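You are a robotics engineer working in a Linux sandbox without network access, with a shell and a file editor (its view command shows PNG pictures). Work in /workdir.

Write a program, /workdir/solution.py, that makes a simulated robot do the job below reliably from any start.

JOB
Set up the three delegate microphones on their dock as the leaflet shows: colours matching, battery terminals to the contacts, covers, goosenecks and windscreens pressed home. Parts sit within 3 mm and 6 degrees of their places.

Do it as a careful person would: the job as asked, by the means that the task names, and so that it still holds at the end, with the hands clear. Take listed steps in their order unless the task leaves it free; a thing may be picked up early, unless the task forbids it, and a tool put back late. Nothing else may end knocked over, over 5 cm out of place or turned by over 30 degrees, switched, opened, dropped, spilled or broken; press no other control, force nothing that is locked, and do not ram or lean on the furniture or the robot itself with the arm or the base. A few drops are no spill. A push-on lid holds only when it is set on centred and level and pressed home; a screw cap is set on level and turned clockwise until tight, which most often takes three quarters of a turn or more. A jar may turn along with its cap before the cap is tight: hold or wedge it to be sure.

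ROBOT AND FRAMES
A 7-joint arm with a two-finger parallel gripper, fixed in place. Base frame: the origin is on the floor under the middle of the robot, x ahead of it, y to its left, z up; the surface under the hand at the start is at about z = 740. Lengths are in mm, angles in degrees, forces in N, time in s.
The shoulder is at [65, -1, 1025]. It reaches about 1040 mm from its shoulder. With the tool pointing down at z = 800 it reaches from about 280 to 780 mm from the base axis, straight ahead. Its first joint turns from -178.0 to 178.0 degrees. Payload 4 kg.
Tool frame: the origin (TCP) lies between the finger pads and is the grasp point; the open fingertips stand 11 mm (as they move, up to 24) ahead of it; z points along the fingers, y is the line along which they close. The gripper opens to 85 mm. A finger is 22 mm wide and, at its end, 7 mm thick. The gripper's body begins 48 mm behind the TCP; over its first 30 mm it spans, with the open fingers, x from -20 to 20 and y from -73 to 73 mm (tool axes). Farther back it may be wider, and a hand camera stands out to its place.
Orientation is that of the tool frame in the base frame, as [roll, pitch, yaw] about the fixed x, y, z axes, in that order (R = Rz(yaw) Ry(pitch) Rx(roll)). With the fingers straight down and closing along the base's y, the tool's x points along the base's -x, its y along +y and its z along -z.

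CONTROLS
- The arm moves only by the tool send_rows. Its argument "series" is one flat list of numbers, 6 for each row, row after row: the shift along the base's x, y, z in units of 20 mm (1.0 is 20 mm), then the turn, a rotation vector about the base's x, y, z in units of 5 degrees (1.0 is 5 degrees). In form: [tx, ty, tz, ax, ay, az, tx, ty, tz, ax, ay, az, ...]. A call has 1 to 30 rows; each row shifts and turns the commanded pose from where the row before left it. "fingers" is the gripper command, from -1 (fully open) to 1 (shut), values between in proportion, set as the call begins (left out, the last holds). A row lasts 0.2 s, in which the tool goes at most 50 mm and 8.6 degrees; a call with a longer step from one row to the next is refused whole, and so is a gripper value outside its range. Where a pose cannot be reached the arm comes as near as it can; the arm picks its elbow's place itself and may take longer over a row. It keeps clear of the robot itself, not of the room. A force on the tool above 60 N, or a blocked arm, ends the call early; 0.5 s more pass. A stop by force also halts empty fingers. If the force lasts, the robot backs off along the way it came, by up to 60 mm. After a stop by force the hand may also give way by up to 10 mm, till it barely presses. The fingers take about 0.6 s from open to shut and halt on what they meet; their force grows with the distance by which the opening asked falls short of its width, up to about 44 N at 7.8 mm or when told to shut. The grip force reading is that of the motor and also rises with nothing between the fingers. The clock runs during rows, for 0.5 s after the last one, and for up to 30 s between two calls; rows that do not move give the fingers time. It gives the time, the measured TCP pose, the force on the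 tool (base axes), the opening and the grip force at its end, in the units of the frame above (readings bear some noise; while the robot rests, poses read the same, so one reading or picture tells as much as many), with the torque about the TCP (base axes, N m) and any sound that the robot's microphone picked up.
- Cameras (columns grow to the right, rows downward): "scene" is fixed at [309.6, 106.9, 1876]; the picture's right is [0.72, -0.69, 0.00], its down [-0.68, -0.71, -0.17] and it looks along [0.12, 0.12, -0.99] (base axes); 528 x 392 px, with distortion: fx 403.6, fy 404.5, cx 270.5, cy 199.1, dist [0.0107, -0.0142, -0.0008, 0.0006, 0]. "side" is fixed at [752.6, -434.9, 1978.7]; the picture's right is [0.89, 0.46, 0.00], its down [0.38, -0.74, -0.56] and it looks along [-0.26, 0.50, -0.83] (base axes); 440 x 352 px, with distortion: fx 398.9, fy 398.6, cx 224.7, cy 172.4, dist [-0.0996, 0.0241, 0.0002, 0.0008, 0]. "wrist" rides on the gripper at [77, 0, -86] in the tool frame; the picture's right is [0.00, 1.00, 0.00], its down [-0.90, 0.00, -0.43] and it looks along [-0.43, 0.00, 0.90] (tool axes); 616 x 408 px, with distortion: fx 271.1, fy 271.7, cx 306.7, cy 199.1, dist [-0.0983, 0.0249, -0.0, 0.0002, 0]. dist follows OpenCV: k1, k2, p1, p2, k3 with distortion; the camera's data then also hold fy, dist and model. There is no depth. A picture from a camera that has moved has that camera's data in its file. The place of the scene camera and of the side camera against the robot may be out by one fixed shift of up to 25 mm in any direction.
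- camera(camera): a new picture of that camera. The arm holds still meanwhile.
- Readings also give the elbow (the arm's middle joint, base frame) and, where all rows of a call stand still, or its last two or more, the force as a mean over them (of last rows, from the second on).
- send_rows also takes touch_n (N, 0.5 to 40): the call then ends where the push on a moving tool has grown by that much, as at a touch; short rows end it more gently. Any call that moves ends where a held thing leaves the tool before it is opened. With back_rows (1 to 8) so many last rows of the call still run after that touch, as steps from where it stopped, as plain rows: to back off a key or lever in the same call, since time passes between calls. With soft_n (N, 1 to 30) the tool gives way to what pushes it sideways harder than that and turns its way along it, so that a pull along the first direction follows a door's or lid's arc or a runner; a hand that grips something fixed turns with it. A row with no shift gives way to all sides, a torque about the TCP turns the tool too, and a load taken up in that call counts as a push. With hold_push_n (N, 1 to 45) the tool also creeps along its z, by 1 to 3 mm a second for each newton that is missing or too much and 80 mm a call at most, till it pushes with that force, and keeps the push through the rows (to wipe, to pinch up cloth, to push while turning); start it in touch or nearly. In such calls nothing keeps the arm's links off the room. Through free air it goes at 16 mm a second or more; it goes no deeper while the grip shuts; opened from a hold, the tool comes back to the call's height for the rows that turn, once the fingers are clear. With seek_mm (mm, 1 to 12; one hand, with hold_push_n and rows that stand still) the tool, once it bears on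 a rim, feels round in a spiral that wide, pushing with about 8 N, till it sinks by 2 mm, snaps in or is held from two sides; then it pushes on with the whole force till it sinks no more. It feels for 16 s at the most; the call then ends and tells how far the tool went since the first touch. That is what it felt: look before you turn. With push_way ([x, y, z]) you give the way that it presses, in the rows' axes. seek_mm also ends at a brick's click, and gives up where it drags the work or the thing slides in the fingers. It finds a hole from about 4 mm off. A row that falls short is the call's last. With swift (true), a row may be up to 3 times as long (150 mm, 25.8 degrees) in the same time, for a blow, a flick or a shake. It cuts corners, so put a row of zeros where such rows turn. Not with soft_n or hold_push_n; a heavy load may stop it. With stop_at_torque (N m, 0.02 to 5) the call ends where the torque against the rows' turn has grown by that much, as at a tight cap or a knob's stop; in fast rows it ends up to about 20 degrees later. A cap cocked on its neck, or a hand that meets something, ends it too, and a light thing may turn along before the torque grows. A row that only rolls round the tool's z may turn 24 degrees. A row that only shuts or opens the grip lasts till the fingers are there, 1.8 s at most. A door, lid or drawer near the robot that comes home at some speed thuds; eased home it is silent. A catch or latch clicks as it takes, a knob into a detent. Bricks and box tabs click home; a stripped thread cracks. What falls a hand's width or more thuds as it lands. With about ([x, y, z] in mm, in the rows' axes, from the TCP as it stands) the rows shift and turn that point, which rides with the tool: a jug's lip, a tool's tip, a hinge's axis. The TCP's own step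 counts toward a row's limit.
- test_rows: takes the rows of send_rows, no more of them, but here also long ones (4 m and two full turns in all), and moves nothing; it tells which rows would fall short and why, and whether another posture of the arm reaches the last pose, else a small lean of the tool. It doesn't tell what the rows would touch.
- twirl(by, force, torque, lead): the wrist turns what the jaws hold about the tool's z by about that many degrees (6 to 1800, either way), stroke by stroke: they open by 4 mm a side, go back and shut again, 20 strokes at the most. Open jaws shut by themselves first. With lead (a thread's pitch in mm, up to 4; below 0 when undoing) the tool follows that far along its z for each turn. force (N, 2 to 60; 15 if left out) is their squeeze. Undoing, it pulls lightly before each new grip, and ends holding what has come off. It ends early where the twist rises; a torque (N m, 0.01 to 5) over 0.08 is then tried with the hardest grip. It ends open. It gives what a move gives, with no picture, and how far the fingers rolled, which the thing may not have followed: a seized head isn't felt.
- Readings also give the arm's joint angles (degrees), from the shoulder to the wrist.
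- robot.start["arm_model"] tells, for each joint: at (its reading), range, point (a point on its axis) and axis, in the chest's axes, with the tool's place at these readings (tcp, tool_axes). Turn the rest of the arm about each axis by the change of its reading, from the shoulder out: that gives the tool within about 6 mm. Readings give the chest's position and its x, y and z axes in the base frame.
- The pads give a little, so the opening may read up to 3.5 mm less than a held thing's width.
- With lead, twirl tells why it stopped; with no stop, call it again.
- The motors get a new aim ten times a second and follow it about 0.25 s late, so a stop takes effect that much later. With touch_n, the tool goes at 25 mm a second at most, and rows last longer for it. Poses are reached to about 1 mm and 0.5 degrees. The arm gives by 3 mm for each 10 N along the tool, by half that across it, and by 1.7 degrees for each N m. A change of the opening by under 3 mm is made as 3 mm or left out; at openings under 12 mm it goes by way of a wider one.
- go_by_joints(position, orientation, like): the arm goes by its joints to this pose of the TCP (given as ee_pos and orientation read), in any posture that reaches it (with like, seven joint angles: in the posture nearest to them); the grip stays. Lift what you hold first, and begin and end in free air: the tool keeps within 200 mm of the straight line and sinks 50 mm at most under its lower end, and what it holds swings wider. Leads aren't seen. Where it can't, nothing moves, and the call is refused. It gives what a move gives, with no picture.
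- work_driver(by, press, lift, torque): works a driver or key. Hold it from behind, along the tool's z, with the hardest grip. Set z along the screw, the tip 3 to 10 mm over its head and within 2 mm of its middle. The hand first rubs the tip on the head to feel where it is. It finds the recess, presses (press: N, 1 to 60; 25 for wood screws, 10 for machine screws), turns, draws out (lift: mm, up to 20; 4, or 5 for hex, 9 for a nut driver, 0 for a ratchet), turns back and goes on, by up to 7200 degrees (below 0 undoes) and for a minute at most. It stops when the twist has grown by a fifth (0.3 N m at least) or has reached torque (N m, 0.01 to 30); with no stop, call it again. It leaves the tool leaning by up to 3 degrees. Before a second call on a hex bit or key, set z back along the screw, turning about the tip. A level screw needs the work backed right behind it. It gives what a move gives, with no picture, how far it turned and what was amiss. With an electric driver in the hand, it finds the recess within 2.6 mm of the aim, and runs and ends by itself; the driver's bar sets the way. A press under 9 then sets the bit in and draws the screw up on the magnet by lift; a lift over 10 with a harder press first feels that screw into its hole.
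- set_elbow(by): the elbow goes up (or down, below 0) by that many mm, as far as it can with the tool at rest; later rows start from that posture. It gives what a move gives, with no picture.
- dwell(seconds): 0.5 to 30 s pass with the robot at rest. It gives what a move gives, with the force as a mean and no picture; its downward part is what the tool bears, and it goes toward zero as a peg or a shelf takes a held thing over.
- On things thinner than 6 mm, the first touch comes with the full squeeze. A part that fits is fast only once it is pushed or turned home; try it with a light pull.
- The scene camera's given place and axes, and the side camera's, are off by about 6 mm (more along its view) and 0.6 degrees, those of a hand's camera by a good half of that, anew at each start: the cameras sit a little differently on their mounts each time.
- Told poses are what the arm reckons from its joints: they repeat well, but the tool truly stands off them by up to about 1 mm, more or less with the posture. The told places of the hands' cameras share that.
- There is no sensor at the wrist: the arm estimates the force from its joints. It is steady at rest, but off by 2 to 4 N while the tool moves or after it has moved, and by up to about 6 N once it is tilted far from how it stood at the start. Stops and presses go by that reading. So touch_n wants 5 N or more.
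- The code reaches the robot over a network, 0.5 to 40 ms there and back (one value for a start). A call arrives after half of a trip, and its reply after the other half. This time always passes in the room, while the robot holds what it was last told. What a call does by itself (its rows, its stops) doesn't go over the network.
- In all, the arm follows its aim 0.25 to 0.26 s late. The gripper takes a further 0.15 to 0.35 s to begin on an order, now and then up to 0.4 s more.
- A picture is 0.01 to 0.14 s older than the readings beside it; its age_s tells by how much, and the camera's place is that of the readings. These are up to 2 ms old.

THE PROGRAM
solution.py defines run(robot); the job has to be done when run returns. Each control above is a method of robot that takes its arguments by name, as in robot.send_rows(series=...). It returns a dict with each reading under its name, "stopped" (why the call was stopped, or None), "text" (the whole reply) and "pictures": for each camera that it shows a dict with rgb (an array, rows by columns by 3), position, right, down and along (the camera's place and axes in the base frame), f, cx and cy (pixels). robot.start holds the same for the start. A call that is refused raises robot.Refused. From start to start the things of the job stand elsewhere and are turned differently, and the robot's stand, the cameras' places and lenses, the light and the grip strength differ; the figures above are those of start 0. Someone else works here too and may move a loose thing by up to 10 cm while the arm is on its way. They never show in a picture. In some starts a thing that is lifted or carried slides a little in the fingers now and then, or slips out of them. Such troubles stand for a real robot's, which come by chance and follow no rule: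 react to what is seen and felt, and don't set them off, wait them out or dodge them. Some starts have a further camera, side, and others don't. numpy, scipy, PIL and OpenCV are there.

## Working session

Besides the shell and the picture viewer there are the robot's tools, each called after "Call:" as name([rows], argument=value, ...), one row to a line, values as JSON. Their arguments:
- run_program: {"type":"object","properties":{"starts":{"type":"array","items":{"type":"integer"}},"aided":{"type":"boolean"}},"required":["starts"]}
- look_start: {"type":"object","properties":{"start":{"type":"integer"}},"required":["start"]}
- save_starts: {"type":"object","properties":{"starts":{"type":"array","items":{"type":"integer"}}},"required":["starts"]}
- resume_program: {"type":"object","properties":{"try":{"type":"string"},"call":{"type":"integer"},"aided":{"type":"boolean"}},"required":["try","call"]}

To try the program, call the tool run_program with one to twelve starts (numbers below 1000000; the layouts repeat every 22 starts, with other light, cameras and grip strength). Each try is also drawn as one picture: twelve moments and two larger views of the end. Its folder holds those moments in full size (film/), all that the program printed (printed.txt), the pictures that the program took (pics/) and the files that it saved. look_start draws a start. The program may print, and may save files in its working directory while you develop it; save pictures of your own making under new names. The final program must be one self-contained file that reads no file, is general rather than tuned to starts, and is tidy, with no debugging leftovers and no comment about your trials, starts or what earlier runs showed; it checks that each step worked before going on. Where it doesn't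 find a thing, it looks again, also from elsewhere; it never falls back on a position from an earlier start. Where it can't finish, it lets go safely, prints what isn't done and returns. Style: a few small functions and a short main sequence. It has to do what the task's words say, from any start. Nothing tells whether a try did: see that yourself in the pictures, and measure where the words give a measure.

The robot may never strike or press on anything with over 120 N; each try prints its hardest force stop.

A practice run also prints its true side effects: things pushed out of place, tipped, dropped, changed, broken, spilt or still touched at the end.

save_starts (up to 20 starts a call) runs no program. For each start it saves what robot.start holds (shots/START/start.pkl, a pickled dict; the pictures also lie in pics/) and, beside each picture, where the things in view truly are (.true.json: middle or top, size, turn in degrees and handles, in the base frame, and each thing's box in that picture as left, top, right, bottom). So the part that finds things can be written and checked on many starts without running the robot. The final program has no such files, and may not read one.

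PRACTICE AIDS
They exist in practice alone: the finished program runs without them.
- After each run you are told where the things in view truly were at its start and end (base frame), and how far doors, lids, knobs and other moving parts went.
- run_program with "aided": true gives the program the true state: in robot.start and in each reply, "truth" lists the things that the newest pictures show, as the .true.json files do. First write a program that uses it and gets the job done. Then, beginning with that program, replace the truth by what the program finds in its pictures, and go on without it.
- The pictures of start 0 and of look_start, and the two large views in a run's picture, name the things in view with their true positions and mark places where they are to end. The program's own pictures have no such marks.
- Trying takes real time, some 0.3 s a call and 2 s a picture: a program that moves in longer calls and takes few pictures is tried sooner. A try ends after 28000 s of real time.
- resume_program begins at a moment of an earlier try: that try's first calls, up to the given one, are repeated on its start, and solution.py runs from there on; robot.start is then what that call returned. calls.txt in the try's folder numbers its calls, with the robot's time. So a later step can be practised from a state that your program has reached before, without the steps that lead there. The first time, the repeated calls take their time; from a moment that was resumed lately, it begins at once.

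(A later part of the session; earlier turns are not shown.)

Call:
run_program(starts=[55,99,57,53])

```text
start 55: the program ran to its end; ended at 902 s after 470 calls; force stops 0; side effects: none; picture: runs/021_start55/film.png
truly, at the start (base frame, mm): charging dock middle [446.0, -67.0, 751.0], turned -87.0 degrees; delegate unit middle [520.0, 133.0, 758.0], turned -95.0 degrees; block battery middle [588.0, -49.0, 749.0], turned -18.0 degrees; name plate middle [393.0, -414.0, 778.0], turned -114.0 degrees; delegate unit middle [522.0, 431.0, 758.0], turned -59.0 degrees; block battery middle [594.0, 25.0, 749.0], turned 78.0 degrees; name plate middle [448.0, -290.0, 778.0], turned -114.0 degrees; delegate unit middle [583.0, 274.0, 758.0], turned -71.0 degrees; block battery middle [296.0, -217.0, 749.0], turned -177.0 degrees; name plate middle [420.0, -352.0, 778.0], turned -114.0 degrees; battery cover middle [332.0, 273.0, 747.0], turned 179.0 degrees; gooseneck middle [478.0, -378.0, 837.0], turned -24.0 degrees; foam windscreen middle [280.0, -307.0, 753.0], turned -92.0 degrees; battery cover middle [321.0, 393.0, 747.0], turned 10.0 degrees; gooseneck middle [450.0, -440.0, 837.0], turned -24.0 degrees; foam windscreen middle [311.0, -56.0, 753.0], turned 53.0 degrees
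truly, at the end (base frame, mm): charging dock middle [446.0, -67.0, 751.0], turned -87.0 degrees; delegate unit middle [447.0, 28.0, 772.0], turned -87.0 degrees; block battery middle [450.0, 28.0, 776.0], turned -88.0 degrees; name plate middle [389.0, 24.0, 798.0], turned -87.0 degrees; delegate unit middle [451.0, -67.0, 772.0], turned -88.0 degrees; block battery middle [453.0, -67.0, 776.0], turned -87.0 degrees; name plate middle [391.0, -69.0, 798.0], turned -88.0 degrees; delegate unit middle [456.0, -161.0, 772.0], turned -87.0 degrees; block battery middle [458.0, -161.0, 776.0], turned -87.0 degrees; name plate middle [397.0, -164.0, 798.0], turned -87.0 degrees; battery cover middle [449.0, 28.0, 793.0], turned 93.0 degrees; gooseneck middle [499.0, 30.0, 857.0], turned 85.0 degrees; foam windscreen middle [499.0, 30.0, 934.0], turned -134.0 degrees; battery cover middle [453.0, -67.0, 793.0], turned -88.0 degrees; gooseneck middle [503.0, -65.0, 857.0], turned 61.0 degrees; foam windscreen middle [503.0, -65.0, 934.0], turned -153.0 degrees
windscreen (red): it does not show in the fingers
All three microphones are set up.

start 99: the program ran to its end; ended at 829 s after 451 calls; force stops 0; side effects: none; picture: runs/021_start99/film.png
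truly, at the start (base frame, mm): charging dock middle [446.0, -67.0, 751.0], turned -87.0 degrees; delegate unit middle [520.0, 133.0, 758.0], turned -95.0 degrees; block battery middle [588.0, -49.0, 749.0], turned -18.0 degrees; name plate middle [393.0, -414.0, 778.0], turned -114.0 degrees; delegate unit middle [522.0, 431.0, 758.0], turned -59.0 degrees; block battery middle [594.0, 25.0, 749.0], turned 78.0 degrees; name plate middle [448.0, -290.0, 778.0], turned -114.0 degrees; delegate unit middle [583.0, 274.0, 758.0], turned -71.0 degrees; block battery middle [296.0, -217.0, 749.0], turned -177.0 degrees; name plate middle [420.0, -352.0, 778.0], turned -114.0 degrees; battery cover middle [332.0, 273.0, 747.0], turned 179.0 degrees; gooseneck middle [478.0, -378.0, 837.0], turned -24.0 degrees; foam windscreen middle [280.0, -307.0, 753.0], turned -92.0 degrees; battery cover middle [321.0, 393.0, 747.0], turned 10.0 degrees; gooseneck middle [450.0, -440.0, 837.0], turned -24.0 degrees; foam windscreen middle [311.0, -56.0, 753.0], turned 53.0 degrees
truly, at the end (base frame, mm): charging dock middle [446.0, -67.0, 751.0], turned -87.0 degrees; delegate unit middle [447.0, 27.0, 772.0], turned -87.0 degrees; block battery middle [449.0, 28.0, 776.0], turned -87.0 degrees; name plate middle [388.0, 25.0, 798.0], turned -87.0 degrees; delegate unit middle [450.0, -68.0, 772.0], turned -87.0 degrees; block battery middle [452.0, -67.0, 776.0], turned -87.0 degrees; name plate middle [391.0, -70.0, 798.0], turned -87.0 degrees; delegate unit middle [456.0, -163.0, 772.0], turned -88.0 degrees; block battery middle [457.0, -163.0, 776.0], turned -88.0 degrees; name plate middle [395.0, -165.0, 798.0], turned -87.0 degrees; battery cover middle [449.0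, 27.0, 793.0], turned 93.0 degrees; gooseneck middle [499.0, 29.0, 857.0], turned 19.0 degrees; foam windscreen middle [499.0, 29.0, 934.0], turned 120.0 degrees; battery cover middle [452.0, -68.0, 793.0], turned -88.0 degrees; gooseneck middle [502.0, -65.0, 857.0], turned 20.0 degrees; foam windscreen middle [502.0, -65.0, 934.0], turned -129.0 degrees
All three microphones are set up.

start 57: the program ran to its end; ended at 779 s after 444 calls; force stops 0; side effects: none; picture: runs/021_start57/film.png
truly, at the start (base frame, mm): charging dock middle [641.0, 277.0, 751.0], turned -44.0 degrees; delegate unit middle [454.0, 403.0, 758.0], turned -40.0 degrees; block battery middle [576.0, 53.0, 749.0], turned -35.0 degrees; name plate middle [837.0, -85.0, 778.0], turned -52.0 degrees; delegate unit middle [208.0, 411.0, 758.0], turned -27.0 degrees; block battery middle [444.0, 92.0, 749.0], turned -96.0 degrees; name plate middle [754.0, 22.0, 778.0], turned -52.0 degrees; delegate unit middle [472.0, 566.0, 758.0], turned -44.0 degrees; block battery middle [336.0, 266.0, 749.0], turned -123.0 degrees; name plate middle [796.0, -32.0, 778.0], turned -52.0 degrees; battery cover middle [134.0, 510.0, 747.0], turned 138.0 degrees; gooseneck middle [845.0, 7.0, 837.0], turned 38.0 degrees; foam windscreen middle [638.0, -93.0, 753.0], turned -161.0 degrees; battery cover middle [308.0, 372.0, 747.0], turned -136.0 degrees; gooseneck middle [887.0, -47.0, 837.0], turned 38.0 degrees; foam windscreen middle [661.0, 41.0, 753.0], turned 136.0 degrees
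truly, at the end (base frame, mm): charging dock middle [642.0, 277.0, 751.0], turned -44.0 degrees; delegate unit middle [576.0, 345.0, 772.0], turned -44.0 degrees; block battery middle [577.0, 346.0, 776.0], turned -43.0 degrees; name plate middle [533.0, 303.0, 798.0], turned -44.0 degrees; delegate unit middle [646.0, 281.0, 772.0], turned -44.0 degrees; block battery middle [647.0, 281.0, 776.0], turned -44.0 degrees; name plate middle [604.0, 239.0, 798.0], turned -44.0 degrees; delegate unit middle [714.0, 214.0, 772.0], turned -44.0 degrees; block battery middle [715.0, 214.0, 776.0], turned -44.0 degrees; name plate middle [675.0, 172.0, 798.0], turned -44.0 degrees; battery cover middle [577.0, 347.0, 793.0], turned 136.0 degrees; gooseneck middle [612.0, 382.0, 857.0], turned 74.0 degrees; foam windscreen middle [612.0, 382.0, 934.0], turned 154.0 degrees; battery cover middle [647.0, 282.0, 793.0], turned 136.0 degrees; gooseneck middle [682.0, 318.0, 857.0], turned 85.0 degrees; foam windscreen middle [682.0, 318.0, 934.0], turned -119.0 degrees
All three microphones are set up.

start 53: the program ran to its end; ended at 918 s after 491 calls; force stops 0; side effects: none; picture: runs/021_start53/film.png
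truly, at the start (base frame, mm): charging dock middle [528.0, 276.0, 751.0], turned -49.0 degrees; delegate unit middle [390.0, 425.0, 758.0], turned 131.0 degrees; block battery middle [592.0, 44.0, 749.0], turned -174.0 degrees; name plate middle [739.0, -5.0, 778.0], turned -50.0 degrees; delegate unit middle [113.0, 603.0, 758.0], turned -164.0 degrees; block battery middle [384.0, 208.0, 749.0], turned -97.0 degrees; name plate middle [653.0, 100.0, 778.0], turned -50.0 degrees; delegate unit middle [401.0, 626.0, 758.0], turned -33.0 degrees; block battery middle [192.0, 355.0, 749.0], turned 108.0 degrees; name plate middle [696.0, 47.0, 778.0], turned -50.0 degrees; battery cover middle [310.0, 269.0, 747.0], turned -54.0 degrees; gooseneck middle [745.0, 88.0, 837.0], turned 40.0 degrees; foam windscreen middle [479.0, 36.0, 753.0], turned -6.0 degrees; battery cover middle [206.0, 255.0, 747.0], turned 32.0 degrees; gooseneck middle [788.0, 35.0, 837.0], turned 40.0 degrees; foam windscreen middle [946.0, 168.0, 753.0], turned -75.0 degrees
truly, at the end (base frame, mm): charging dock middle [528.0, 276.0, 751.0], turned -49.0 degrees; delegate unit middle [471.0, 352.0, 772.0], turned -49.0 degrees; block battery middle [595.0, 210.0, 776.0], turned -50.0 degrees; name plate middle [427.0, 314.0, 798.0], turned -49.0 degrees; delegate unit middle [532.0, 279.0, 772.0], turned -50.0 degrees; block battery middle [471.0, 353.0, 776.0], turned -49.0 degrees; name plate middle [489.0, 241.0, 798.0], turned -50.0 degrees; delegate unit middle [594.0, 208.0, 772.0], turned -50.0 degrees; block battery middle [534.0, 280.0, 776.0], turned -48.0 degrees; name plate middle [547.0, 170.0, 798.0], turned -50.0 degrees; battery cover middle [472.0, 353.0, 793.0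], turned -49.0 degrees; gooseneck middle [510.0, 386.0, 857.0], turned 77.0 degrees; foam windscreen middle [510.0, 386.0, 934.0], turned 165.0 degrees; battery cover middle [534.0, 280.0, 793.0], turned -50.0 degrees; gooseneck middle [572.0, 313.0, 857.0], turned 77.0 degrees; foam windscreen middle [572.0, 313.0, 934.0], turned -126.0 degrees
cover (red): the fingers did not close on it
All three microphones are set up.
```

```bash
cd /workdir && dev/ov.sh 021 && cat dev/drop.py dev/goon.py && cat src/a_geom.py src/b_models.py
```

```text
== 021_start53
cover (red): [the fingers did not ]
windscreen (green): S
== 021_start55
windscreen (red): [it does not show in ]
== 021_start57
== 021_start99


# ======== forced drops
_rng = []; _drop = {}; _cmd = [-1.0]; _count = {}
_take = take
def take(arm, part, things, sure):
    if not _rng: _rng.append(np.random.default_rng(int(abs(sum(t.found_at[0] for t in things)) * 1000)))
    r = _rng[0]; n = _count.get(part, 0); _drop.clear()
    if r.random() < (DROP.get(part.kind, 0.4) if n == 0 else 0.1 if n == 1 else 0):
        _drop.update(phase=r.choice(['rise', 'carry', 'seat'], p=[0.25, 0.55, 0.2]), share=r.random(), calls=0, part=part)
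    return _take(arm, part, things, sure)
DROP = {'unit': 0.35, 'battery': 0.6, 'cover': 0.5, 'gooseneck': 0.35, 'windscreen': 0.35, 'plate': 0.4}
_send = Arm.send
def _dropping(arm, steps, **options):
    if 'fingers' in options: _cmd[0] = options['fingers']
    if _drop and arm.held is _drop['part'] and not options:
        _drop['calls'] += 1; c, k = _drop['calls'], None
        if _drop['phase'] == 'rise' and c == 1: k = len(steps) - 1
        if _drop['phase'] == 'carry' and c == 2: k = int(_drop['share'] * (len(steps) - 1))
        if _drop['phase'] == 'seat' and c > 2 and len(steps) < 4: k = 0
        if k is not None:
            part = arm.held; _count[part] = _count.get(part, 0) + 1; log('DROP', part, _drop['phase']); _drop.clear()
            if k: _send(arm, steps[:k])
            arm.held = None; old = _cmd[0]
            _send(arm, (list(steps[k:]) + [np.zeros(6)] * 3)[:3], fingers=float(np.clip(1 - 2 * (arm.opening + 12) / 85, -1, 1)))
            part.pose = arm.pose @ arm.in_hand
            _send(arm, [np.zeros(6)] * 2); _send(arm, [np.zeros(6)], fingers=old)
            arm.held = part if arm.opening > 1 else None
            raise Trouble('forced drop')
    return _send(arm, steps, **options)
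Arm.send = _dropping
_print0 = _print
def _print(*a, **k):
    if 'file' in k or re.search('GAVE|Not done|All three|Stopped|Traceback', str(a[0])): _print0(*a, **k)
import re


_install = install
def install(arm, part, things):
    if part.host.host and not part.host.done: return
    if part.kind == 'cover' and not next(t for t in things if (t.kind, t.colour) == ('battery', part.colour)).done: return
    try: _install(arm, part, things)
    except Trouble as trouble:
        print('GAVE UP', trouble)
        with suppress(Trouble): free_hand(arm, things)
"""Sets up three delegate microphones on their dock, guided by the wrist camera.

Every part has a model made of painted convex pieces. The models are fitted to the edges in the
pictures, on the table as well as in the hand, and they also serve to plan grasps and paths.
Lengths are in mm, angles in degrees, forces in N; poses are 4 x 4 matrices in the base frame.
"""
import copy
import itertools
from collections import namedtuple
from contextlib import suppress

import cv2
import numpy as np
from numpy.linalg import inv, norm
from scipy.spatial import ConvexHull
from scipy.spatial.transform import Rotation

TABLE = 740.0
COLOURS = ('red', 'green', 'blue')


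class Trouble(Exception):
    """A step did not go as planned."""


class OutOfReach(Trouble):
    """The arm can't get to a place."""


# ---------------------------------------------------------------- poses

def motion(vector):
    """The pose given by a shift and a rotation vector."""
    pose = np.eye(4)
    pose[:3, :3] = cv2.Rodrigues(np.radians(np.array(vector[3:], float)))[0]
    pose[:3, 3] = vector[:3]
    return pose


def frame(x=0, y=0, z=0, roll=0, pitch=0, yaw=0):
    return motion([x, y, z, 0, 0, yaw]) @ motion([0, 0, 0, 0, pitch, 0]) @ motion([0, 0, 0, roll, 0, 0])


def apply(pose, points):
    return np.asarray(points, float) @ pose[:3, :3].T + pose[:3, 3]


def step_between(start, end):
    """Shift and rotation vector, in base axes, that lead from one pose to another."""
    turn = Rotation.from_matrix(end[:3, :3] @ start[:3, :3].T).as_rotvec(degrees=True)
    return np.r_[end[:3, 3] - start[:3, 3], turn]


def stepped(pose, step):
    """The pose after a shift and a turn about its own origin, both in base axes."""
    result = motion(step)
    result[:3, :3] = result[:3, :3] @ pose[:3, :3]
    result[:3, 3] += pose[:3, 3]
    return result


def raised(pose, height):
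    return frame(z=height) @ pose


def heading(vector):
    return np.degrees(np.arctan2(vector[1], vector[0]))


def angle(a, b):
    return np.degrees(np.arccos(np.clip(np.dot(a, b) / (norm(a) * norm(b)), -1, 1)))


# ---------------------------------------------------------------- models

HUES = {'red': 3, 'green': 205, 'blue': 125, 'purple': 69, 'wood': -54}
PAINTS = list(HUES) + ['pale', 'dark', 'dull', 'plain']


def block(width, length, bottom, top, x=0, y=0):
    return np.array(list(itertools.product((x - width / 2, x + width / 2),
                                           (y - length / 2, y + length / 2), (bottom, top))), float)


def patch(width, length, height, x=0, y=0):
    return block(width, length, height - 0.05, height, x, y)


def turned(*rings, y=0):
    """A body of revolution about the z axis, from (radius, height) pairs."""
    around = np.linspace(0, 2 * np.pi, 28, endpoint=False)
    return np.array([(r * np.cos(a), y + r * np.sin(a), z) for r, z in rings for a in around])


def rounded(corners, radius):
    """A block with its edges rounded off."""
    ways = np.array([w for w in itertools.product((-1, 0, 1), repeat=3) if any(w)], float)
    inner = corners - radius * np.sign(corners - corners.mean(0))
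    return (inner[:, None] + radius * ways / norm(ways, axis=1)[:, None]).reshape(-1, 3)


def edge_samples(hull):
    """Points along the edges of a convex hull: point, direction and the normals of both faces."""
    spacing = max(1.2, np.ptp(hull.points, axis=0).max() / 30)
    normals, samples = hull.equations[:, :3], []
    for face, others in enumerate(hull.neighbors):
        for corner, other in enumerate(others):
            if other > face and normals[face] @ normals[other] < 0.9999:
                a, b = hull.points[np.delete(hull.simplices[face], corner)]
                count = int(norm(b - a) / spacing + 0.85)
                samples += [(a + (b - a) * (i + 0.5) / count, (b - a) / norm(b - a), normals[face], normals[other])
                            for i in range(count)]
    return np.array(samples)


class Shape:
    """Convex pieces, each given as (corner points, paint)."""

    def __init__(self, pieces):
        hulls = [ConvexHull(points) for points, _ in pieces]
        edges = [edge_samples(hull) for hull in hulls]
        self.edges = np.concatenate(edges)
        counts, flat = [len(e) for e in edges], [hull.volume < 0.2 * hull.area for hull in hulls]
        self.paints = np.repeat([PAINTS.index(paint) for _, paint in pieces], counts)
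        outward = np.repeat(flat, counts) * np.sign(self.edges[:, 0, 2] - 1)
        self.probes = self.edges[:, 0] + np.outer(outward, [0, 0, 4])  # patches may be sunk
        self.solids = [np.unique(hull.equations.round(4), axis=0) for hull, thin in zip(hulls, flat) if not thin]
        self.pieces = [hull.points[hull.vertices] for hull in hulls]
        corners = np.concatenate(self.pieces)
        self.corners = corners[ConvexHull(corners).vertices]
        box = np.c_[np.r_[np.eye(3), -np.eye(3)], np.r_[-corners.max(0), corners.min(0)]]
        self.bulk = np.r_[np.unique(ConvexHull(corners).equations.round(3), axis=0), box]
        self.centre, self.half = (corners.max(0) + corners.min(0)) / 2, np.ptp(corners, axis=0) / 2
        self.mark = self.pieces[0].mean(0)
        self.paint = PAINTS.index(pieces[0][1])
        self.mark_size = np.sqrt(np.prod(np.sort(np.ptp(self.pieces[0], axis=0))[1:]))


BAYS = {'red': -95, 'green': 0, 'blue': 95}
FOAM_GRIP = 24.0  # a tighter grip pinches the windscreen's hole


def dock_pieces(_):
    return ([(patch(50, 11, 23.2, x, -78.5), colour) for colour, x in BAYS.items()]
            + [(block(290, 175, 0, 23), 'pale')]
            + [(patch(60.4 + 2 * lip, 142.4 + 2 * lip, 21 + lip, x, 4.5), 'plain')
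               for x in BAYS.values() for lip in (0, 2)])


def rack_pieces(_):
    return [(block(210, 120, 0, 30), 'wood')]


def leaflet_pieces(_):
    slope = frame(roll=60, z=6)
    sheet = apply(slope, patch(410, 295, 0, 0, 147.5))
    drawings = [(apply(slope, patch(25, 65, 0.1, 102.4 + 37.2 * i, 43.8)), colour) for i, colour in enumerate(COLOURS)]
    return drawings + [(np.r_[sheet, sheet * [1, 1, 0]], 'pale')]


def unit_pieces(colour):
    return [(block(58, 140, 0, 35.7), colour), (block(34.2, 14, 35.6, 36.7, 0, -43.7), 'dull'),
            (patch(52.1, 63.1, 35.6, 0, 1.9), 'plain'), (patch(28.8, 50.7, 31.9, 0, 1.9), 'plain'),
            (patch(51, 4.9, 35.6, 0, -60.3), 'plain'), (turned((9.9, 35.9), (9.9, 36), y=52), 'dull'),
            (turned((6.9, 36.3), (6.9, 36.4), y=52), 'plain')]


def battery_pieces(_):
    body = rounded(block(26.4, 44, 0, 17.6, 0, -2), 1.6)
    return [(np.maximum(body, [-99, 10.5, -99]), 'purple'), (np.minimum(body, [99, 10.5, 99]), 'pale')]


def cover_pieces(colour):
    return [(block(50, 61, 0, 3.5), colour), (rounded(block(8, 34, 2, 14.4), 1.6), 'dull')]


def gooseneck_pieces(colour):
    return [(turned((8.8, 23.7), (8.8, 47.7), (5.3, 55)), colour), (turned((6, 0), (6, 23.7)), 'plain'),
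            (turned((3.8, 55), (3.8, 127)), 'dark'), (turned((3.8, 127), (7.35, 131), (7.35, 141)), colour),
            (turned((4.85, 141), (4.85, 162.5), (3.55, 164.7)), 'plain')]


def windscreen_pieces(colour):
    dome = [(12.8 * np.cos(a), 24 + 12.8 * np.sin(a)) for a in np.radians([0, 18, 36, 54, 72, 86])]
    return [(turned((11.2, 0.1), (12.8, 3.3), *dome), colour), (turned((5.9, 0.05), (5.9, 0.1)), 'plain')]


def plate_pieces(colour):
    return [(block(48, 3.2, 36, 44.2), colour), (block(48, 3.2, 0, 36), 'plain')]


def finger_reach(opening):
    """How far the fingertips stand ahead of the TCP."""
    return np.interp(opening, [0, 8, 26, 43, 64, 85], [23.9, 24.5, 24.0, 22.3, 17.9, 11.2])


def hand_solids(opening):
    """The fingers and the palm in the tool frame, a little oversize, as they hide things from the camera."""
    tip, gap = finger_reach(opening), opening / 2
    outlines = [[(12, gap - 1, tip + 1), (12, gap + 8, tip + 1), (12, gap - 1, tip - 55), (12, gap + 8, tip - 55)],
                [(12, gap + 6, tip - 15), (12, gap + 14, tip - 17), (12, gap + 22, tip - 50), (12, gap + 2, tip - 55)],
                [(19, gap - 1, tip - 46), (15, gap + 27, tip - 47), (15, 68, -78), (20, 6, -80)]]
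    pieces = [[(side * x, finger * y, z) for x, y, z in outline for side in (-1, 1)]
              for outline in outlines for finger in (-1, 1)]
    return [ConvexHull(points).equations for points in pieces + [block(62, 76, -130, -62)]]


class Thing:
    """A thing of the job, with its latest known pose. A part belongs on its `host`.

    `gripped` is its shape between the fingers, `origin` the pose from which it was last taken
    and `slot` its pose on the rack, if it came in there.
    """
    MODELS = {'dock': dock_pieces, 'rack': rack_pieces, 'leaflet': leaflet_pieces, 'unit': unit_pieces,
              'battery': battery_pieces, 'cover': cover_pieces, 'gooseneck': gooseneck_pieces,
              'windscreen': windscreen_pieces, 'plate': plate_pieces}

    def __init__(self, kind, colour=None, host=None):
        self.kind, self.colour, self.host = kind, colour, host
        self.pieces = pieces = self.MODELS[kind](colour)
        self.shape = self.gripped = Shape(pieces)
        if kind == 'windscreen':
            self.gripped = Shape([(points * [1, FOAM_GRIP / 25.4, 1], paint) for points, paint in pieces])
        if kind == 'gooseneck':  # over its unit, it is the foot of the dark neck that stands out
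            self.gripped = Shape(pieces[:1] + pieces[2:] + 3 * [(turned((3.8, 55), (3.8, 58)), 'dark')])
        self.pose, self.origin, self.slot, self.found_at = None, None, None, None
        self.lost, self.done, self.failed_grasps, self.insertions = False, False, [], 0

    def __str__(self):
        return f'{self.kind} ({self.colour})' if self.colour else self.kind

    @property
    def centre(self):
        return apply(self.pose, self.shape.centre)


def besides(things, *left_out):
    """The things whose place is known, but for some."""
    return [thing for thing in things if thing.pose is not None and thing not in left_out]


def around(part, things):
    """The things that may hide a part; a battery shows even when it has sunk into a unit."""
    return [thing for thing in besides(things, part)
            if not thing.lost and (part.kind, thing.kind) != ('battery', 'unit')]
```

View /workdir/runs/021_start53/film.png

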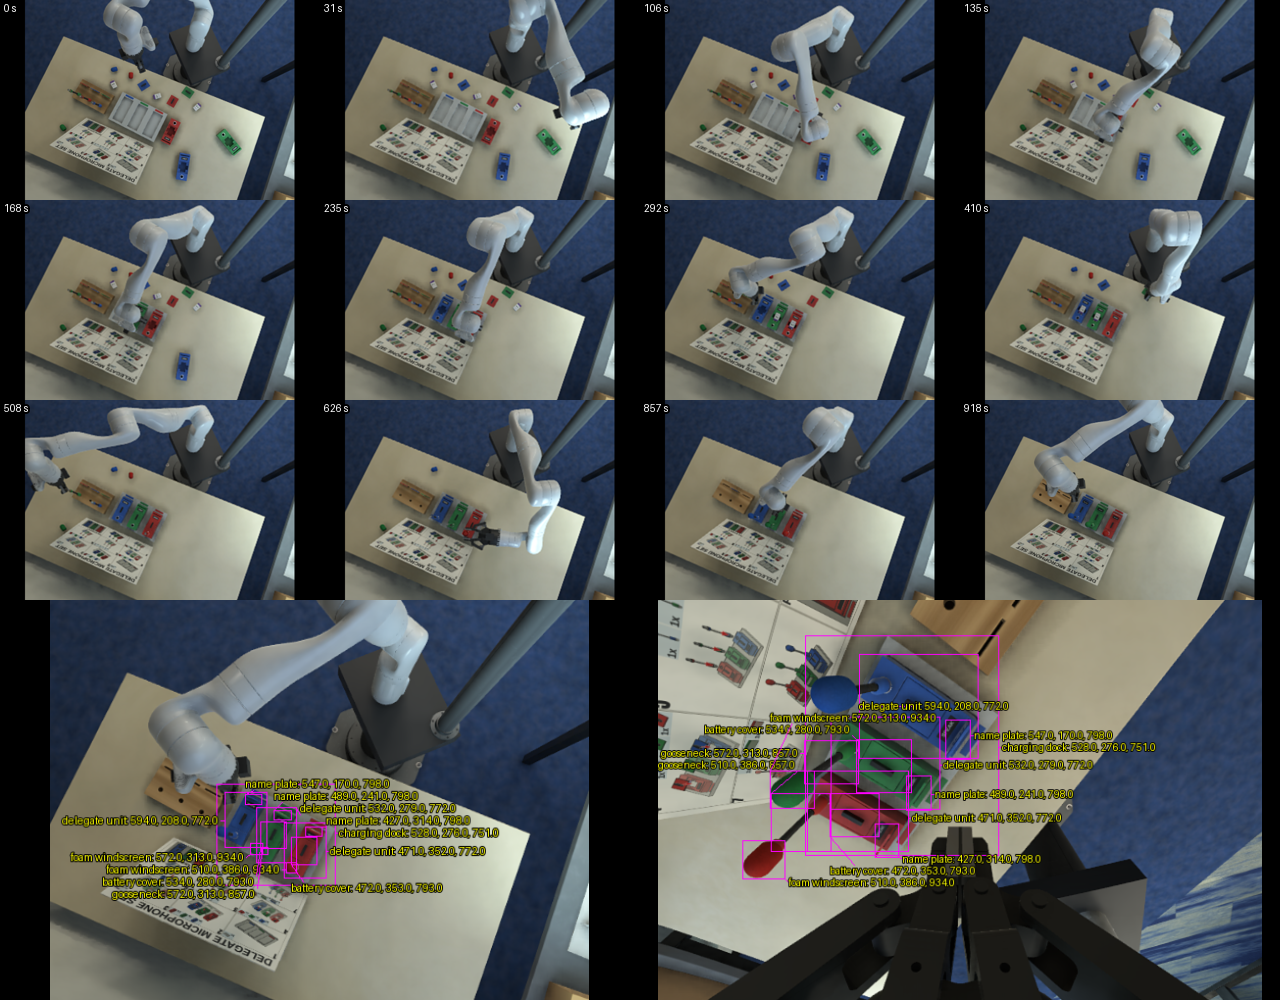

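```bash
cd /workdir && cat src/c_vision.py src/d_search.py
```

```text
# ---------------------------------------------------------------- pictures

def paint_maps(rgb):
    """How much each pixel looks like each of PAINTS, from 0 to 1."""
    smooth = cv2.GaussianBlur(rgb, (0, 0), 0.7)
    level = np.log(smooth + 10)
    a, b = level[..., 0] - level[..., 1] + 0.03, level[..., 2] - level[..., 1] + 0.05
    maps = []
    for hue in np.radians(list(HUES.values())):
        along, across = a * np.cos(hue) + b * np.sin(hue), np.abs(b * np.cos(hue) - a * np.sin(hue))
        maps.append(np.clip((along - 1.2 * across - 0.12) / 0.16, 0, 1))
    grey = np.clip((0.4 - np.hypot(a, b)) / 0.2, 0, 1)
    dark, dull = np.clip((110 - smooth.max(2)) / 70, 0, 1), np.clip(1 - np.ptp(smooth, axis=2) / 70, 0, 1)
    maps += [grey * (1 - dark ** 2) * np.clip((b + 0.15) / 0.25, 0, 1), dark, dull, 0 * dark]
    return np.dstack(maps).astype(np.float32)


class View:
    """A wrist picture. `mount` corrects the told place of the camera; it is shared by all views."""
    mount = np.eye(4)

    def __init__(self, picture, tool, opening):
        left, _, right = np.linalg.svd(np.array([picture['right'], picture['down'], picture['along']]).T)
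        self.told = frame(*picture['position'])
        self.told[:3, :3] = left @ right
        self.tool, self.hand = tool, hand_solids(opening)
        self.focal = np.array([picture['f'], picture.get('fy', picture['f'])])
        self.middle = np.array([picture['cx'], picture['cy']])
        self.lens = np.array(picture.get('dist', [0] * 5), float)
        self.rgb = cv2.GaussianBlur(np.float32(picture['rgb']), (0, 0), 0.5)
        self.maps = paint_maps(np.float32(picture['rgb']))
        self.size = np.array(self.rgb.shape[1::-1])

    @property
    def camera(self):
        return self.told @ View.mount

    def pixels(self, points):
        """Where points of the camera frame show; those far out of view come out far off the picture."""
        flat = np.clip(points[..., :2] / np.maximum(points[..., 2:], 1e-3), -3, 3)
        (k1, k2), skew = self.lens[:2], self.lens[3:1:-1]
        r2 = np.sum(flat ** 2, -1, keepdims=True)
        flat = flat * (1 + k1 * r2 + k2 * r2 ** 2 + 2 * (flat @ skew)[..., None]) + r2 * skew
        return flat * self.focal + self.middle

    def project(self, points):
        return self.pixels(apply(inv(self.camera), points))

    def on_level(self, pixels, height):
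        """The points at a given height that show at these pixels."""
        flat = ((np.array(pixels, float) - self.middle) / self.focal).reshape(-1, 1, 2)
        flat = cv2.undistortPoints(flat, np.eye(3), self.lens)[:, 0]
        rays = np.c_[flat, np.ones(len(flat))] @ self.camera[:3, :3].T
        eye = self.camera[:3, 3]
        return eye + rays * (height - eye[2]) / np.minimum(rays[:, 2:], -0.05)

    def contains(self, pixels, border=3):
        return np.all((pixels >= border) & (pixels < self.size - border), -1)

    def paint_at(self, pixels, paints):
        cells = np.clip(np.rint(pixels).astype(int), 0, self.size - 1)
        return self.maps[cells[..., 1], cells[..., 0], paints]

    def hidden(self, points, things):
        """Which points the hand or any of the things keeps from the camera."""
        eye = self.camera[:3, 3]
        result = blocked(eye, points, self.tool, self.hand)
        for thing in things:
            result |= blocked(eye, points, thing.pose, thing.shape.solids)
        return result


def blocked(eye, points, pose, solids):
    """Which of the lines from the eye to the points pass through one of the convex solids."""
    to_local = inv(pose)
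    eye, points = apply(to_local, eye), apply(to_local, points)
    result = np.zeros(len(points), bool)
    for planes in solids:
        start, rate = planes[:, :3] @ eye + planes[:, 3] + 0.4, (points - eye) @ planes[:, :3].T + 1e-9
        crossing = -start / rate
        result |= np.where(rate < 0, crossing, 0).max(1) < np.where(rate > 0, crossing, 1).min(1).clip(max=1)
    return result


Outline = namedtuple('Outline', 'points pixels normals paints')


def outline(shape, view, sight, others=None):
    """The edges of a shape as seen at `sight`, its pose in the camera frame; normals point outward.

    With `others`, what they, the hand or the shape itself hide is left out and creases are added.
    """
    eye = inv(sight)[:3, 3]
    points, ways, face1, face2 = shape.edges.transpose(1, 0, 2)
    front1, front2 = (np.sum(face * (eye - points), 1) > 0 for face in (face1, face2))
    rim = front1 != front2
    keep = rim.copy()
    if others is not None:
        keep |= front1 & front2 & (np.sum(face1 * face2, 1) < 0.3)
        keep[keep] = view.contains(view.pixels(apply(sight, points[keep])))
        keep[keep] = ~blocked(eye, shape.probes[keep], np.eye(4), shape.solids)
        keep[keep] = ~view.hidden(apply(view.camera @ sight, points[keep]), others)
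    points = points[keep]
    pixels = view.pixels(apply(sight, points))
    along = view.pixels(apply(sight, points + 0.1 * ways[keep])) - pixels
    normals = along[:, ::-1] * [1, -1] / (norm(along, axis=1)[:, None] + 1e-9)
    outward = view.pixels(apply(sight, points + 0.1 * (face1 + face2)[keep])) - pixels
    normals *= np.sign(np.sum(normals * outward, 1))[:, None]
    return Outline(points, pixels, normals, np.where(rim, shape.paints, PAINTS.index('plain'))[keep])


def contrast(view, line, margin, shifts=np.zeros((1, 2))):
    """How well the paints lie inside an outline and not outside it, for each shift of the outline."""
    pixels = line.pixels + shifts[:, None]
    drop = (view.paint_at(pixels - margin * line.normals, line.paints)
            - view.paint_at(pixels + margin * line.normals, line.paints)) * view.contains(pixels)
    paints = set(line.paints) - {PAINTS.index('plain')}
    return sum(drop[:, line.paints == paint].mean(1) for paint in paints) / max(len(paints), 1) + 0 * shifts[:, 0]


def nearest_edges(view, line, reach):
    """For each outline point, the likeliest edge along its normal: pixel and confidence."""
    offsets = np.arange(-reach - 2, reach + 2.1, 0.5)
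    spots = np.float32(line.pixels[:, None] + offsets[:, None] * line.normals[:, None])
    side = np.float32(line.normals[:, None, ::-1] * [1, -1])
    colours = sum(cv2.remap(view.rgb, spots + k * side, None, cv2.INTER_CUBIC) for k in (-1, 0, 1)) / 3
    slope = norm(colours[:, 4:] - colours[:, :-4], axis=2)[:, 1:-1]
    paint = view.paint_at(spots, line.paints[:, None])
    drop = (paint[:, :-8] - paint[:, 8:]).clip(0, 1)
    before, here, after, offsets = slope[:, :-2], slope[:, 1:-1], slope[:, 2:], offsets[4:-4]
    trust = np.tanh(here / 30) * (0.4 + 0.6 * drop) * ((here >= before) & (here >= after) & (here > 7))
    best = np.arange(len(spots)), np.argmax(trust * np.exp(-(offsets / reach) ** 2), 1)
    fine = 0.25 * (before - after)[best] / np.minimum((before - 2 * here + after)[best], -1e-6)
    return line.pixels + (offsets[best[1]] + fine.clip(-0.5, 0.5))[:, None] * line.normals, trust[best]


def adjust(shape, views, sight, spread, others, reaches):
    """Find the numbers x for which the shape at sight(x, i) lies on the edges of each view i.

    `spread` tells how far each number may be from zero. Also gives the share of the outline that fits.
    """
    x, spread, support = np.zeros(len(spread)), np.array(spread, float), 0.0
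    for reach in reaches:
        lines = [(i, outline(shape, view, sight(x, i), others)) for i, view in enumerate(views)]
        matches = [(i, line, *nearest_edges(views[i], line, reach)) for i, line in lines if len(line.points)]
        if not matches:
            return x, 0.0

        def misses(x):
            return np.concatenate([np.sum((views[i].pixels(apply(sight(x, i), line.points)) - edges) * line.normals, 1)
                                   for i, line, edges, _ in matches])

        trust = np.concatenate([match[3] for match in matches])
        miss = misses(x)
        slopes = np.array([(misses(x + nudge) - miss) / 0.01 for nudge in 0.01 * np.eye(len(x))]).T
        change = np.zeros(len(x))
        for _ in range(4):
            weights = trust / (1 + ((miss + slopes @ change) / (0.35 * reach)) ** 2) ** 2 * (1.5 / reach) ** 2
            change = -np.linalg.solve(slopes.T @ (slopes * weights[:, None]) + np.diag(spread ** -2),
                                      slopes.T @ (weights * miss) + x / spread ** 2)
        x = x + change
        support = np.mean((trust > 0.12) & (np.abs(miss + slopes @ change) < 0.7))
    return x, support


def fit(shape, views, pose, spread, others, axes=None, reaches=(8, 5, 3, 2, 1.5, 1.5)):
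    """The pose near `pose` that suits the views best, and its support.

    `spread` holds the likely shifts and turns about `axes`, by default the base axes at the shape's centre.
    """
    axes = frame(*apply(pose, shape.centre)) if axes is None else axes
    local, cameras = inv(axes) @ pose, [inv(view.camera) @ axes for view in views]
    x, support = adjust(shape, views, lambda x, i: cameras[i] @ motion(x) @ local, spread, others, reaches)
    return axes @ motion(x) @ local, support


# ---------------------------------------------------------------- finding things

FLAT, FREE = (10, 10, 0.3, 0.1, 0.1, 10), (10, 10, 10, 15, 15, 15)
SHIFTS = np.array(list(itertools.product(range(-5, 6), repeat=2)))


def stray_paint(thing, view, others):
    """A half-size map of where the thing's colour shows in spots of its size that no other thing accounts for."""
    paint = view.maps[..., thing.shape.paint].copy()
    for other in others:
        alike = (other.shape.paints == thing.shape.paint) | (other.kind == 'leaflet')
        points = apply(inv(view.camera) @ other.pose, other.shape.edges[alike, 0])
        if np.any(points[:, 2] > 30):
            hull = cv2.convexHull(np.int32(view.pixels(points[points[:, 2] > 30])))
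            cv2.polylines(cv2.fillConvexPoly(paint, hull, 0), [hull], True, 0, 5)
    paint = cv2.resize(paint, None, fx=0.5, fy=0.5, interpolation=cv2.INTER_AREA)
    size = thing.shape.mark_size * view.focal[0] / max(view.camera[2, 3] - TABLE - 15, 80)
    return cv2.GaussianBlur(paint, (0, 0), 0.16 * size) - cv2.GaussianBlur(paint, (0, 0), 0.4 * size)


def peaks(strength):
    """The peaks of a half-size map, as (strength, pixel)."""
    rows, columns = np.nonzero((strength == cv2.dilate(strength, np.ones((7, 7)))) & (strength > 0.06))
    return list(zip(strength[rows, columns], np.c_[columns, rows] * 2 + 0.5))


def best_first(rated):
    return sorted(rated, key=lambda item: -item[0])


def slide(shape, view, pose):
    """Slide the shape's outline about the picture; gives the best score and the pixel where its mark then is."""
    place = apply(pose, shape.mark)
    stride = max(1.5, max(3, shape.mark_size / 12) * view.focal[0] / norm(place - view.camera[:3, 3]))
    line = outline(shape, view, inv(view.camera) @ pose)
    scores = contrast(view, Outline(*(part[::len(part) // 90 + 1] for part in line)), stride, stride * SHIFTS)
    return scores.max(), view.project(place) + stride * SHIFTS[scores.argmax()]


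def headings(shape, rest, place):
    """A resting pose with its mark at a place, turned all the way round."""
    start = frame(*-apply(rest, shape.mark)) @ rest
    count = 24 + 2 * int(norm(shape.half) / 4)
    return [frame(*place, yaw=yaw) @ start for yaw in np.linspace(0, 360, count, endpoint=False)]


def likeness(shape, views, pose, others, bonus=0):
    """How clearly the shape's paints end at its outline, plus a bonus; a shape that is barely in view scores low."""
    total, weight = 0, 0.3
    for view in views:
        sight = inv(view.camera) @ pose
        line = outline(shape, view, sight, others)
        share = min(1, len(line.points) / max(len(outline(shape, view, sight).points), 1)) ** 2
        margin = 1.3 + 0.5 * view.focal[0] / max(norm(sight[:3, 3]), 100)
        total, weight = total + share * (contrast(view, line, margin)[0] + bonus), weight + share
    return total / weight


Match = namedtuple('Match', 'score pose support')


def is_buried(shape, pose, others):
    """Whether a shape would lie within the table or another thing."""
    for other in others:
        planes = other.shape.bulk @ inv(other.pose)
        depth = -np.max(planes[planes[:, 2] > -0.5] @ np.r_[apply(pose, shape.centre), 1])
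        if other.kind in ('dock', 'rack', 'leaflet', 'unit', 'battery') and depth > 0.3 * min(other.shape.half):
            return True
    return apply(pose, shape.corners)[:, 2].min() < TABLE - 5


def match(shape, views, guess, spread, others, reach=8):
    """Fit a shape near a guess and rate the result."""
    views = [view for view in views if view.contains(view.project(apply(guess, shape.centre)), -50)]
    pose, support = fit(shape, views, guess, spread, others, reaches=np.geomspace(reach + shape.mark_size / 20, 1.7, 6))
    score = 0 if is_buried(shape, pose, others) else support * likeness(shape, views, pose, others, 0.6)
    return Match(score, pose, support)


def search(thing, views, others, rest):
    """The matches of a thing that lies on the table in a given resting pose."""
    shape, tried, guesses = thing.shape, [], []
    height = apply(rest, shape.mark)[2]
    for _, pixel, view in best_first((*peak, view) for view in views for peak in peaks(stray_paint(thing, view, others))):
        place = view.on_level(pixel, height)[0]
        fresh = sum(norm(place - other) < shape.mark_size / 2 for other in tried) < 2
        if fresh and len(tried) < 60 and norm(place - view.camera[:3, 3]) < 800:
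            tried.append(place)
            found = best_first((*slide(shape, view, pose), pose) for pose in headings(shape, rest, place))
            rival = next(f for f in found if norm(step_between(found[0][2], f[2])[3:]) > 100)
            guesses += [(score, frame(*view.on_level(pixel, height)[0] - place) @ pose)
                        for score, pixel, pose in (found[0], rival)]
    return [match(shape, views, pose, FLAT, others, 4) for score, pose in best_first(guesses)[:12] if score > 0.2]


def sightings(thing, views, others):
    """The likeliest places in space at which the views agree on stray paint of the thing's colour."""
    maps, rated, places = [stray_paint(thing, view, others) for view in views], [], []
    for view, strength in zip(views, maps):
        for _, pixel in best_first(peaks(strength))[:8]:
            ray = np.linspace(view.on_level(pixel, TABLE)[0], view.on_level(pixel, TABLE + 90)[0], 30)
            votes, voters = 0, 1
            for witness, marks in zip(views, maps):
                pixels = witness.project(ray)
                seen = witness.contains(pixels) & ~witness.hidden(ray, [])
                columns, rows = np.int32(pixels.T / 2) * seen
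                votes, voters = votes + seen * np.sqrt(marks[rows, columns].clip(0)), voters + seen
            odds = votes / voters * np.exp(-norm((ray - thing.centre)[:, :2], axis=1) / 400)
            rated.append((odds.max(), ray[odds.argmax()]))
    for _, place in best_first(rated):
        if all(norm(place - other) > thing.shape.mark_size / 2 + 10 for other in places):
            places.append(place)
    return places[:4]


def meeting_point(views, pixels):
    """The point nearest to the lines of sight through one pixel of each view."""
    eyes = [view.camera[:3, 3] for view in views]
    rays = [view.on_level(pixel, TABLE)[0] - eye for view, pixel, eye in zip(views, pixels, eyes)]
    across = [np.eye(3) - np.outer(ray, ray) / (ray @ ray) for ray in rays]
    return np.linalg.solve(sum(across), sum(a @ eye for a, eye in zip(across, eyes)))


def hunt(thing, views, others, place, attitudes):
    """The matches of a thing that lies in any of the attitudes, with its mark near a place."""
    shape, found, guesses = thing.shape, [], []
    views = [view for view in views if view.contains(view.project(place)) and not view.hidden(place[None], [])[0]]
    views = sorted(views, key=lambda view: norm(view.camera[:3, 3] - place))[:3]
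    if len(views) < 2:
        return []
    for pose in (pose for attitude in attitudes for pose in headings(shape, attitude, place)):
        scores, pixels = zip(*(slide(shape, view, pose) for view in views))
        found.append((np.mean(scores), pose, pixels))
    for _, pose, pixels in best_first(found):
        pose = frame(*meeting_point(views, pixels) - place) @ pose
        if (apply(pose, shape.corners)[:, 2].min() > TABLE - 12
                and all(norm(step_between(pose, other)[3:]) > 25 for other in guesses)):
            guesses.append(pose)
            if len(guesses) == 24:
                break
    return [match(shape, views, pose, FREE, others) for pose in guesses]


def look_alikes(part, views, others, pose):
    """The matches of a box-like part after quarter turns, by which its faces are easily taken for one another."""
    pivot = frame(*part.shape.mark if part.kind == 'cover' else part.shape.centre)
    turns = Rotation.create_group('O').as_rotvec(degrees=True)
    return [match(part.shape, views, pose @ pivot @ motion([0, 0, 0, *turn]) @ inv(pivot), FREE, others) for turn in turns]


def right_side_up(battery, views, others):
    """The pose of a battery, rolled over if need be: its top differs from its bottom only by the print."""
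    vote = 0
    for view, (side, height) in itertools.product(views, ((1, 17.6), (-1, 0))):
        spots = apply(battery.pose, [(x, y, height) for x in np.arange(-8, 8.1, 0.8) for y in np.arange(-3, 4.6, 0.8)])
        pixels = view.project(spots)
        facing = np.cos(np.radians(angle(side * battery.pose[:3, 2], view.camera[:3, 3] - spots.mean(0))))
        if facing > 0.3 and view.contains(pixels).all() and not view.hidden(spots, others).any():
            columns, rows = np.int32(pixels.T + 0.5)
            ink, paper = np.percentile(view.rgb[rows, columns].sum(1), [10, 85])
            vote += side * facing * np.clip(0.82 - ink / paper, -0.1, 0.1)
    return battery.pose @ frame(z=17.6, pitch=180) if vote < 0 else battery.pose


def calibrate(dock, views):
    """Work out how the camera sits on the hand, from views of the dock taken all round."""
    axes = frame(*dock.centre)
    local, cameras = inv(axes) @ dock.pose, [inv(view.camera) @ axes for view in views]

    def sight(x, i):
        return inv(motion(x[:6] + x[12 + 6 * i:18 + 6 * i])) @ cameras[i] @ motion(x[6:12]) @ local

    spread = [4, 4, 4, 0.5, 0.5, 0.5, 8, 8, 0.3, 0.02, 0.02, 3] + [0.3, 0.3, 0.3, 0.1, 0.1, 0.1] * len(views)
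    x, support = adjust(dock.shape, views, sight, spread, [], (12, 9, 6, 4, 3, 2, 1.5, 1.5))
    View.mount, dock.pose = View.mount @ motion(x[:6]), axes @ motion(x[6:12]) @ local
    return support


RACK_PITCH, RACK_SEATS = 68, {'gooseneck': frame(y=28, z=14.3), 'plate': frame(y=-35, z=16)}


def rack_guesses(rack, parts, views, others):
    """Poses at which the rack may stand, going by its wood and by any two goosenecks that stand upright."""
    seat = RACK_SEATS['gooseneck']
    feet = [found.pose[:2, 3] for part in parts if part.kind == 'gooseneck'
            for found in best_first(search(part, views, others, raised(seat, TABLE)))[:1]]
    guesses = [frame(*a, TABLE, yaw=heading(b - a)) @ frame(x, -seat[1, 3])
               for a, b in itertools.combinations(feet, 2) for x in (0, RACK_PITCH)]
    guesses += [guess @ frame(y=2 * seat[1, 3]) for guess in guesses]
    found = [match(rack.shape, views, guess, FLAT, others, 2) for guess in guesses]
    return [f.pose @ frame(yaw=spin) for f in found + search(rack, views, others, resting(rack)) for spin in (0, 180)]


def spot_rack(rack, parts, views, others):
    """Find the rack by what stands in it, and work out which colour stands in which of its seats."""
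    def best_order(pose, kind):
        own = [part for part in parts if part.kind == kind]
        seats = [pose @ frame(x=i * RACK_PITCH) @ RACK_SEATS[kind] for i in (-1, 0, 1)]
        scores = [[likeness(part.shape, views, seat, []) for seat in seats] for part in own]
        order = max(itertools.permutations(range(3)), key=lambda o: sum(s[i] for s, i in zip(scores, o)))
        return [(score[i], part, seats[i]) for score, part, i in zip(scores, own, order)]

    rated = []
    for pose in rack_guesses(rack, parts, views, others):
        seated = best_order(pose, 'gooseneck') + best_order(pose, 'plate')
        rated.append((np.mean([score for score, _, _ in seated]), pose, seated))
    for score, pose, seated in best_first(rated)[:1]:
        if score > 0.25:
            rack.pose = pose
            for _, part, seat in seated:
                part.pose, part.slot = seat, inv(pose) @ seat
```

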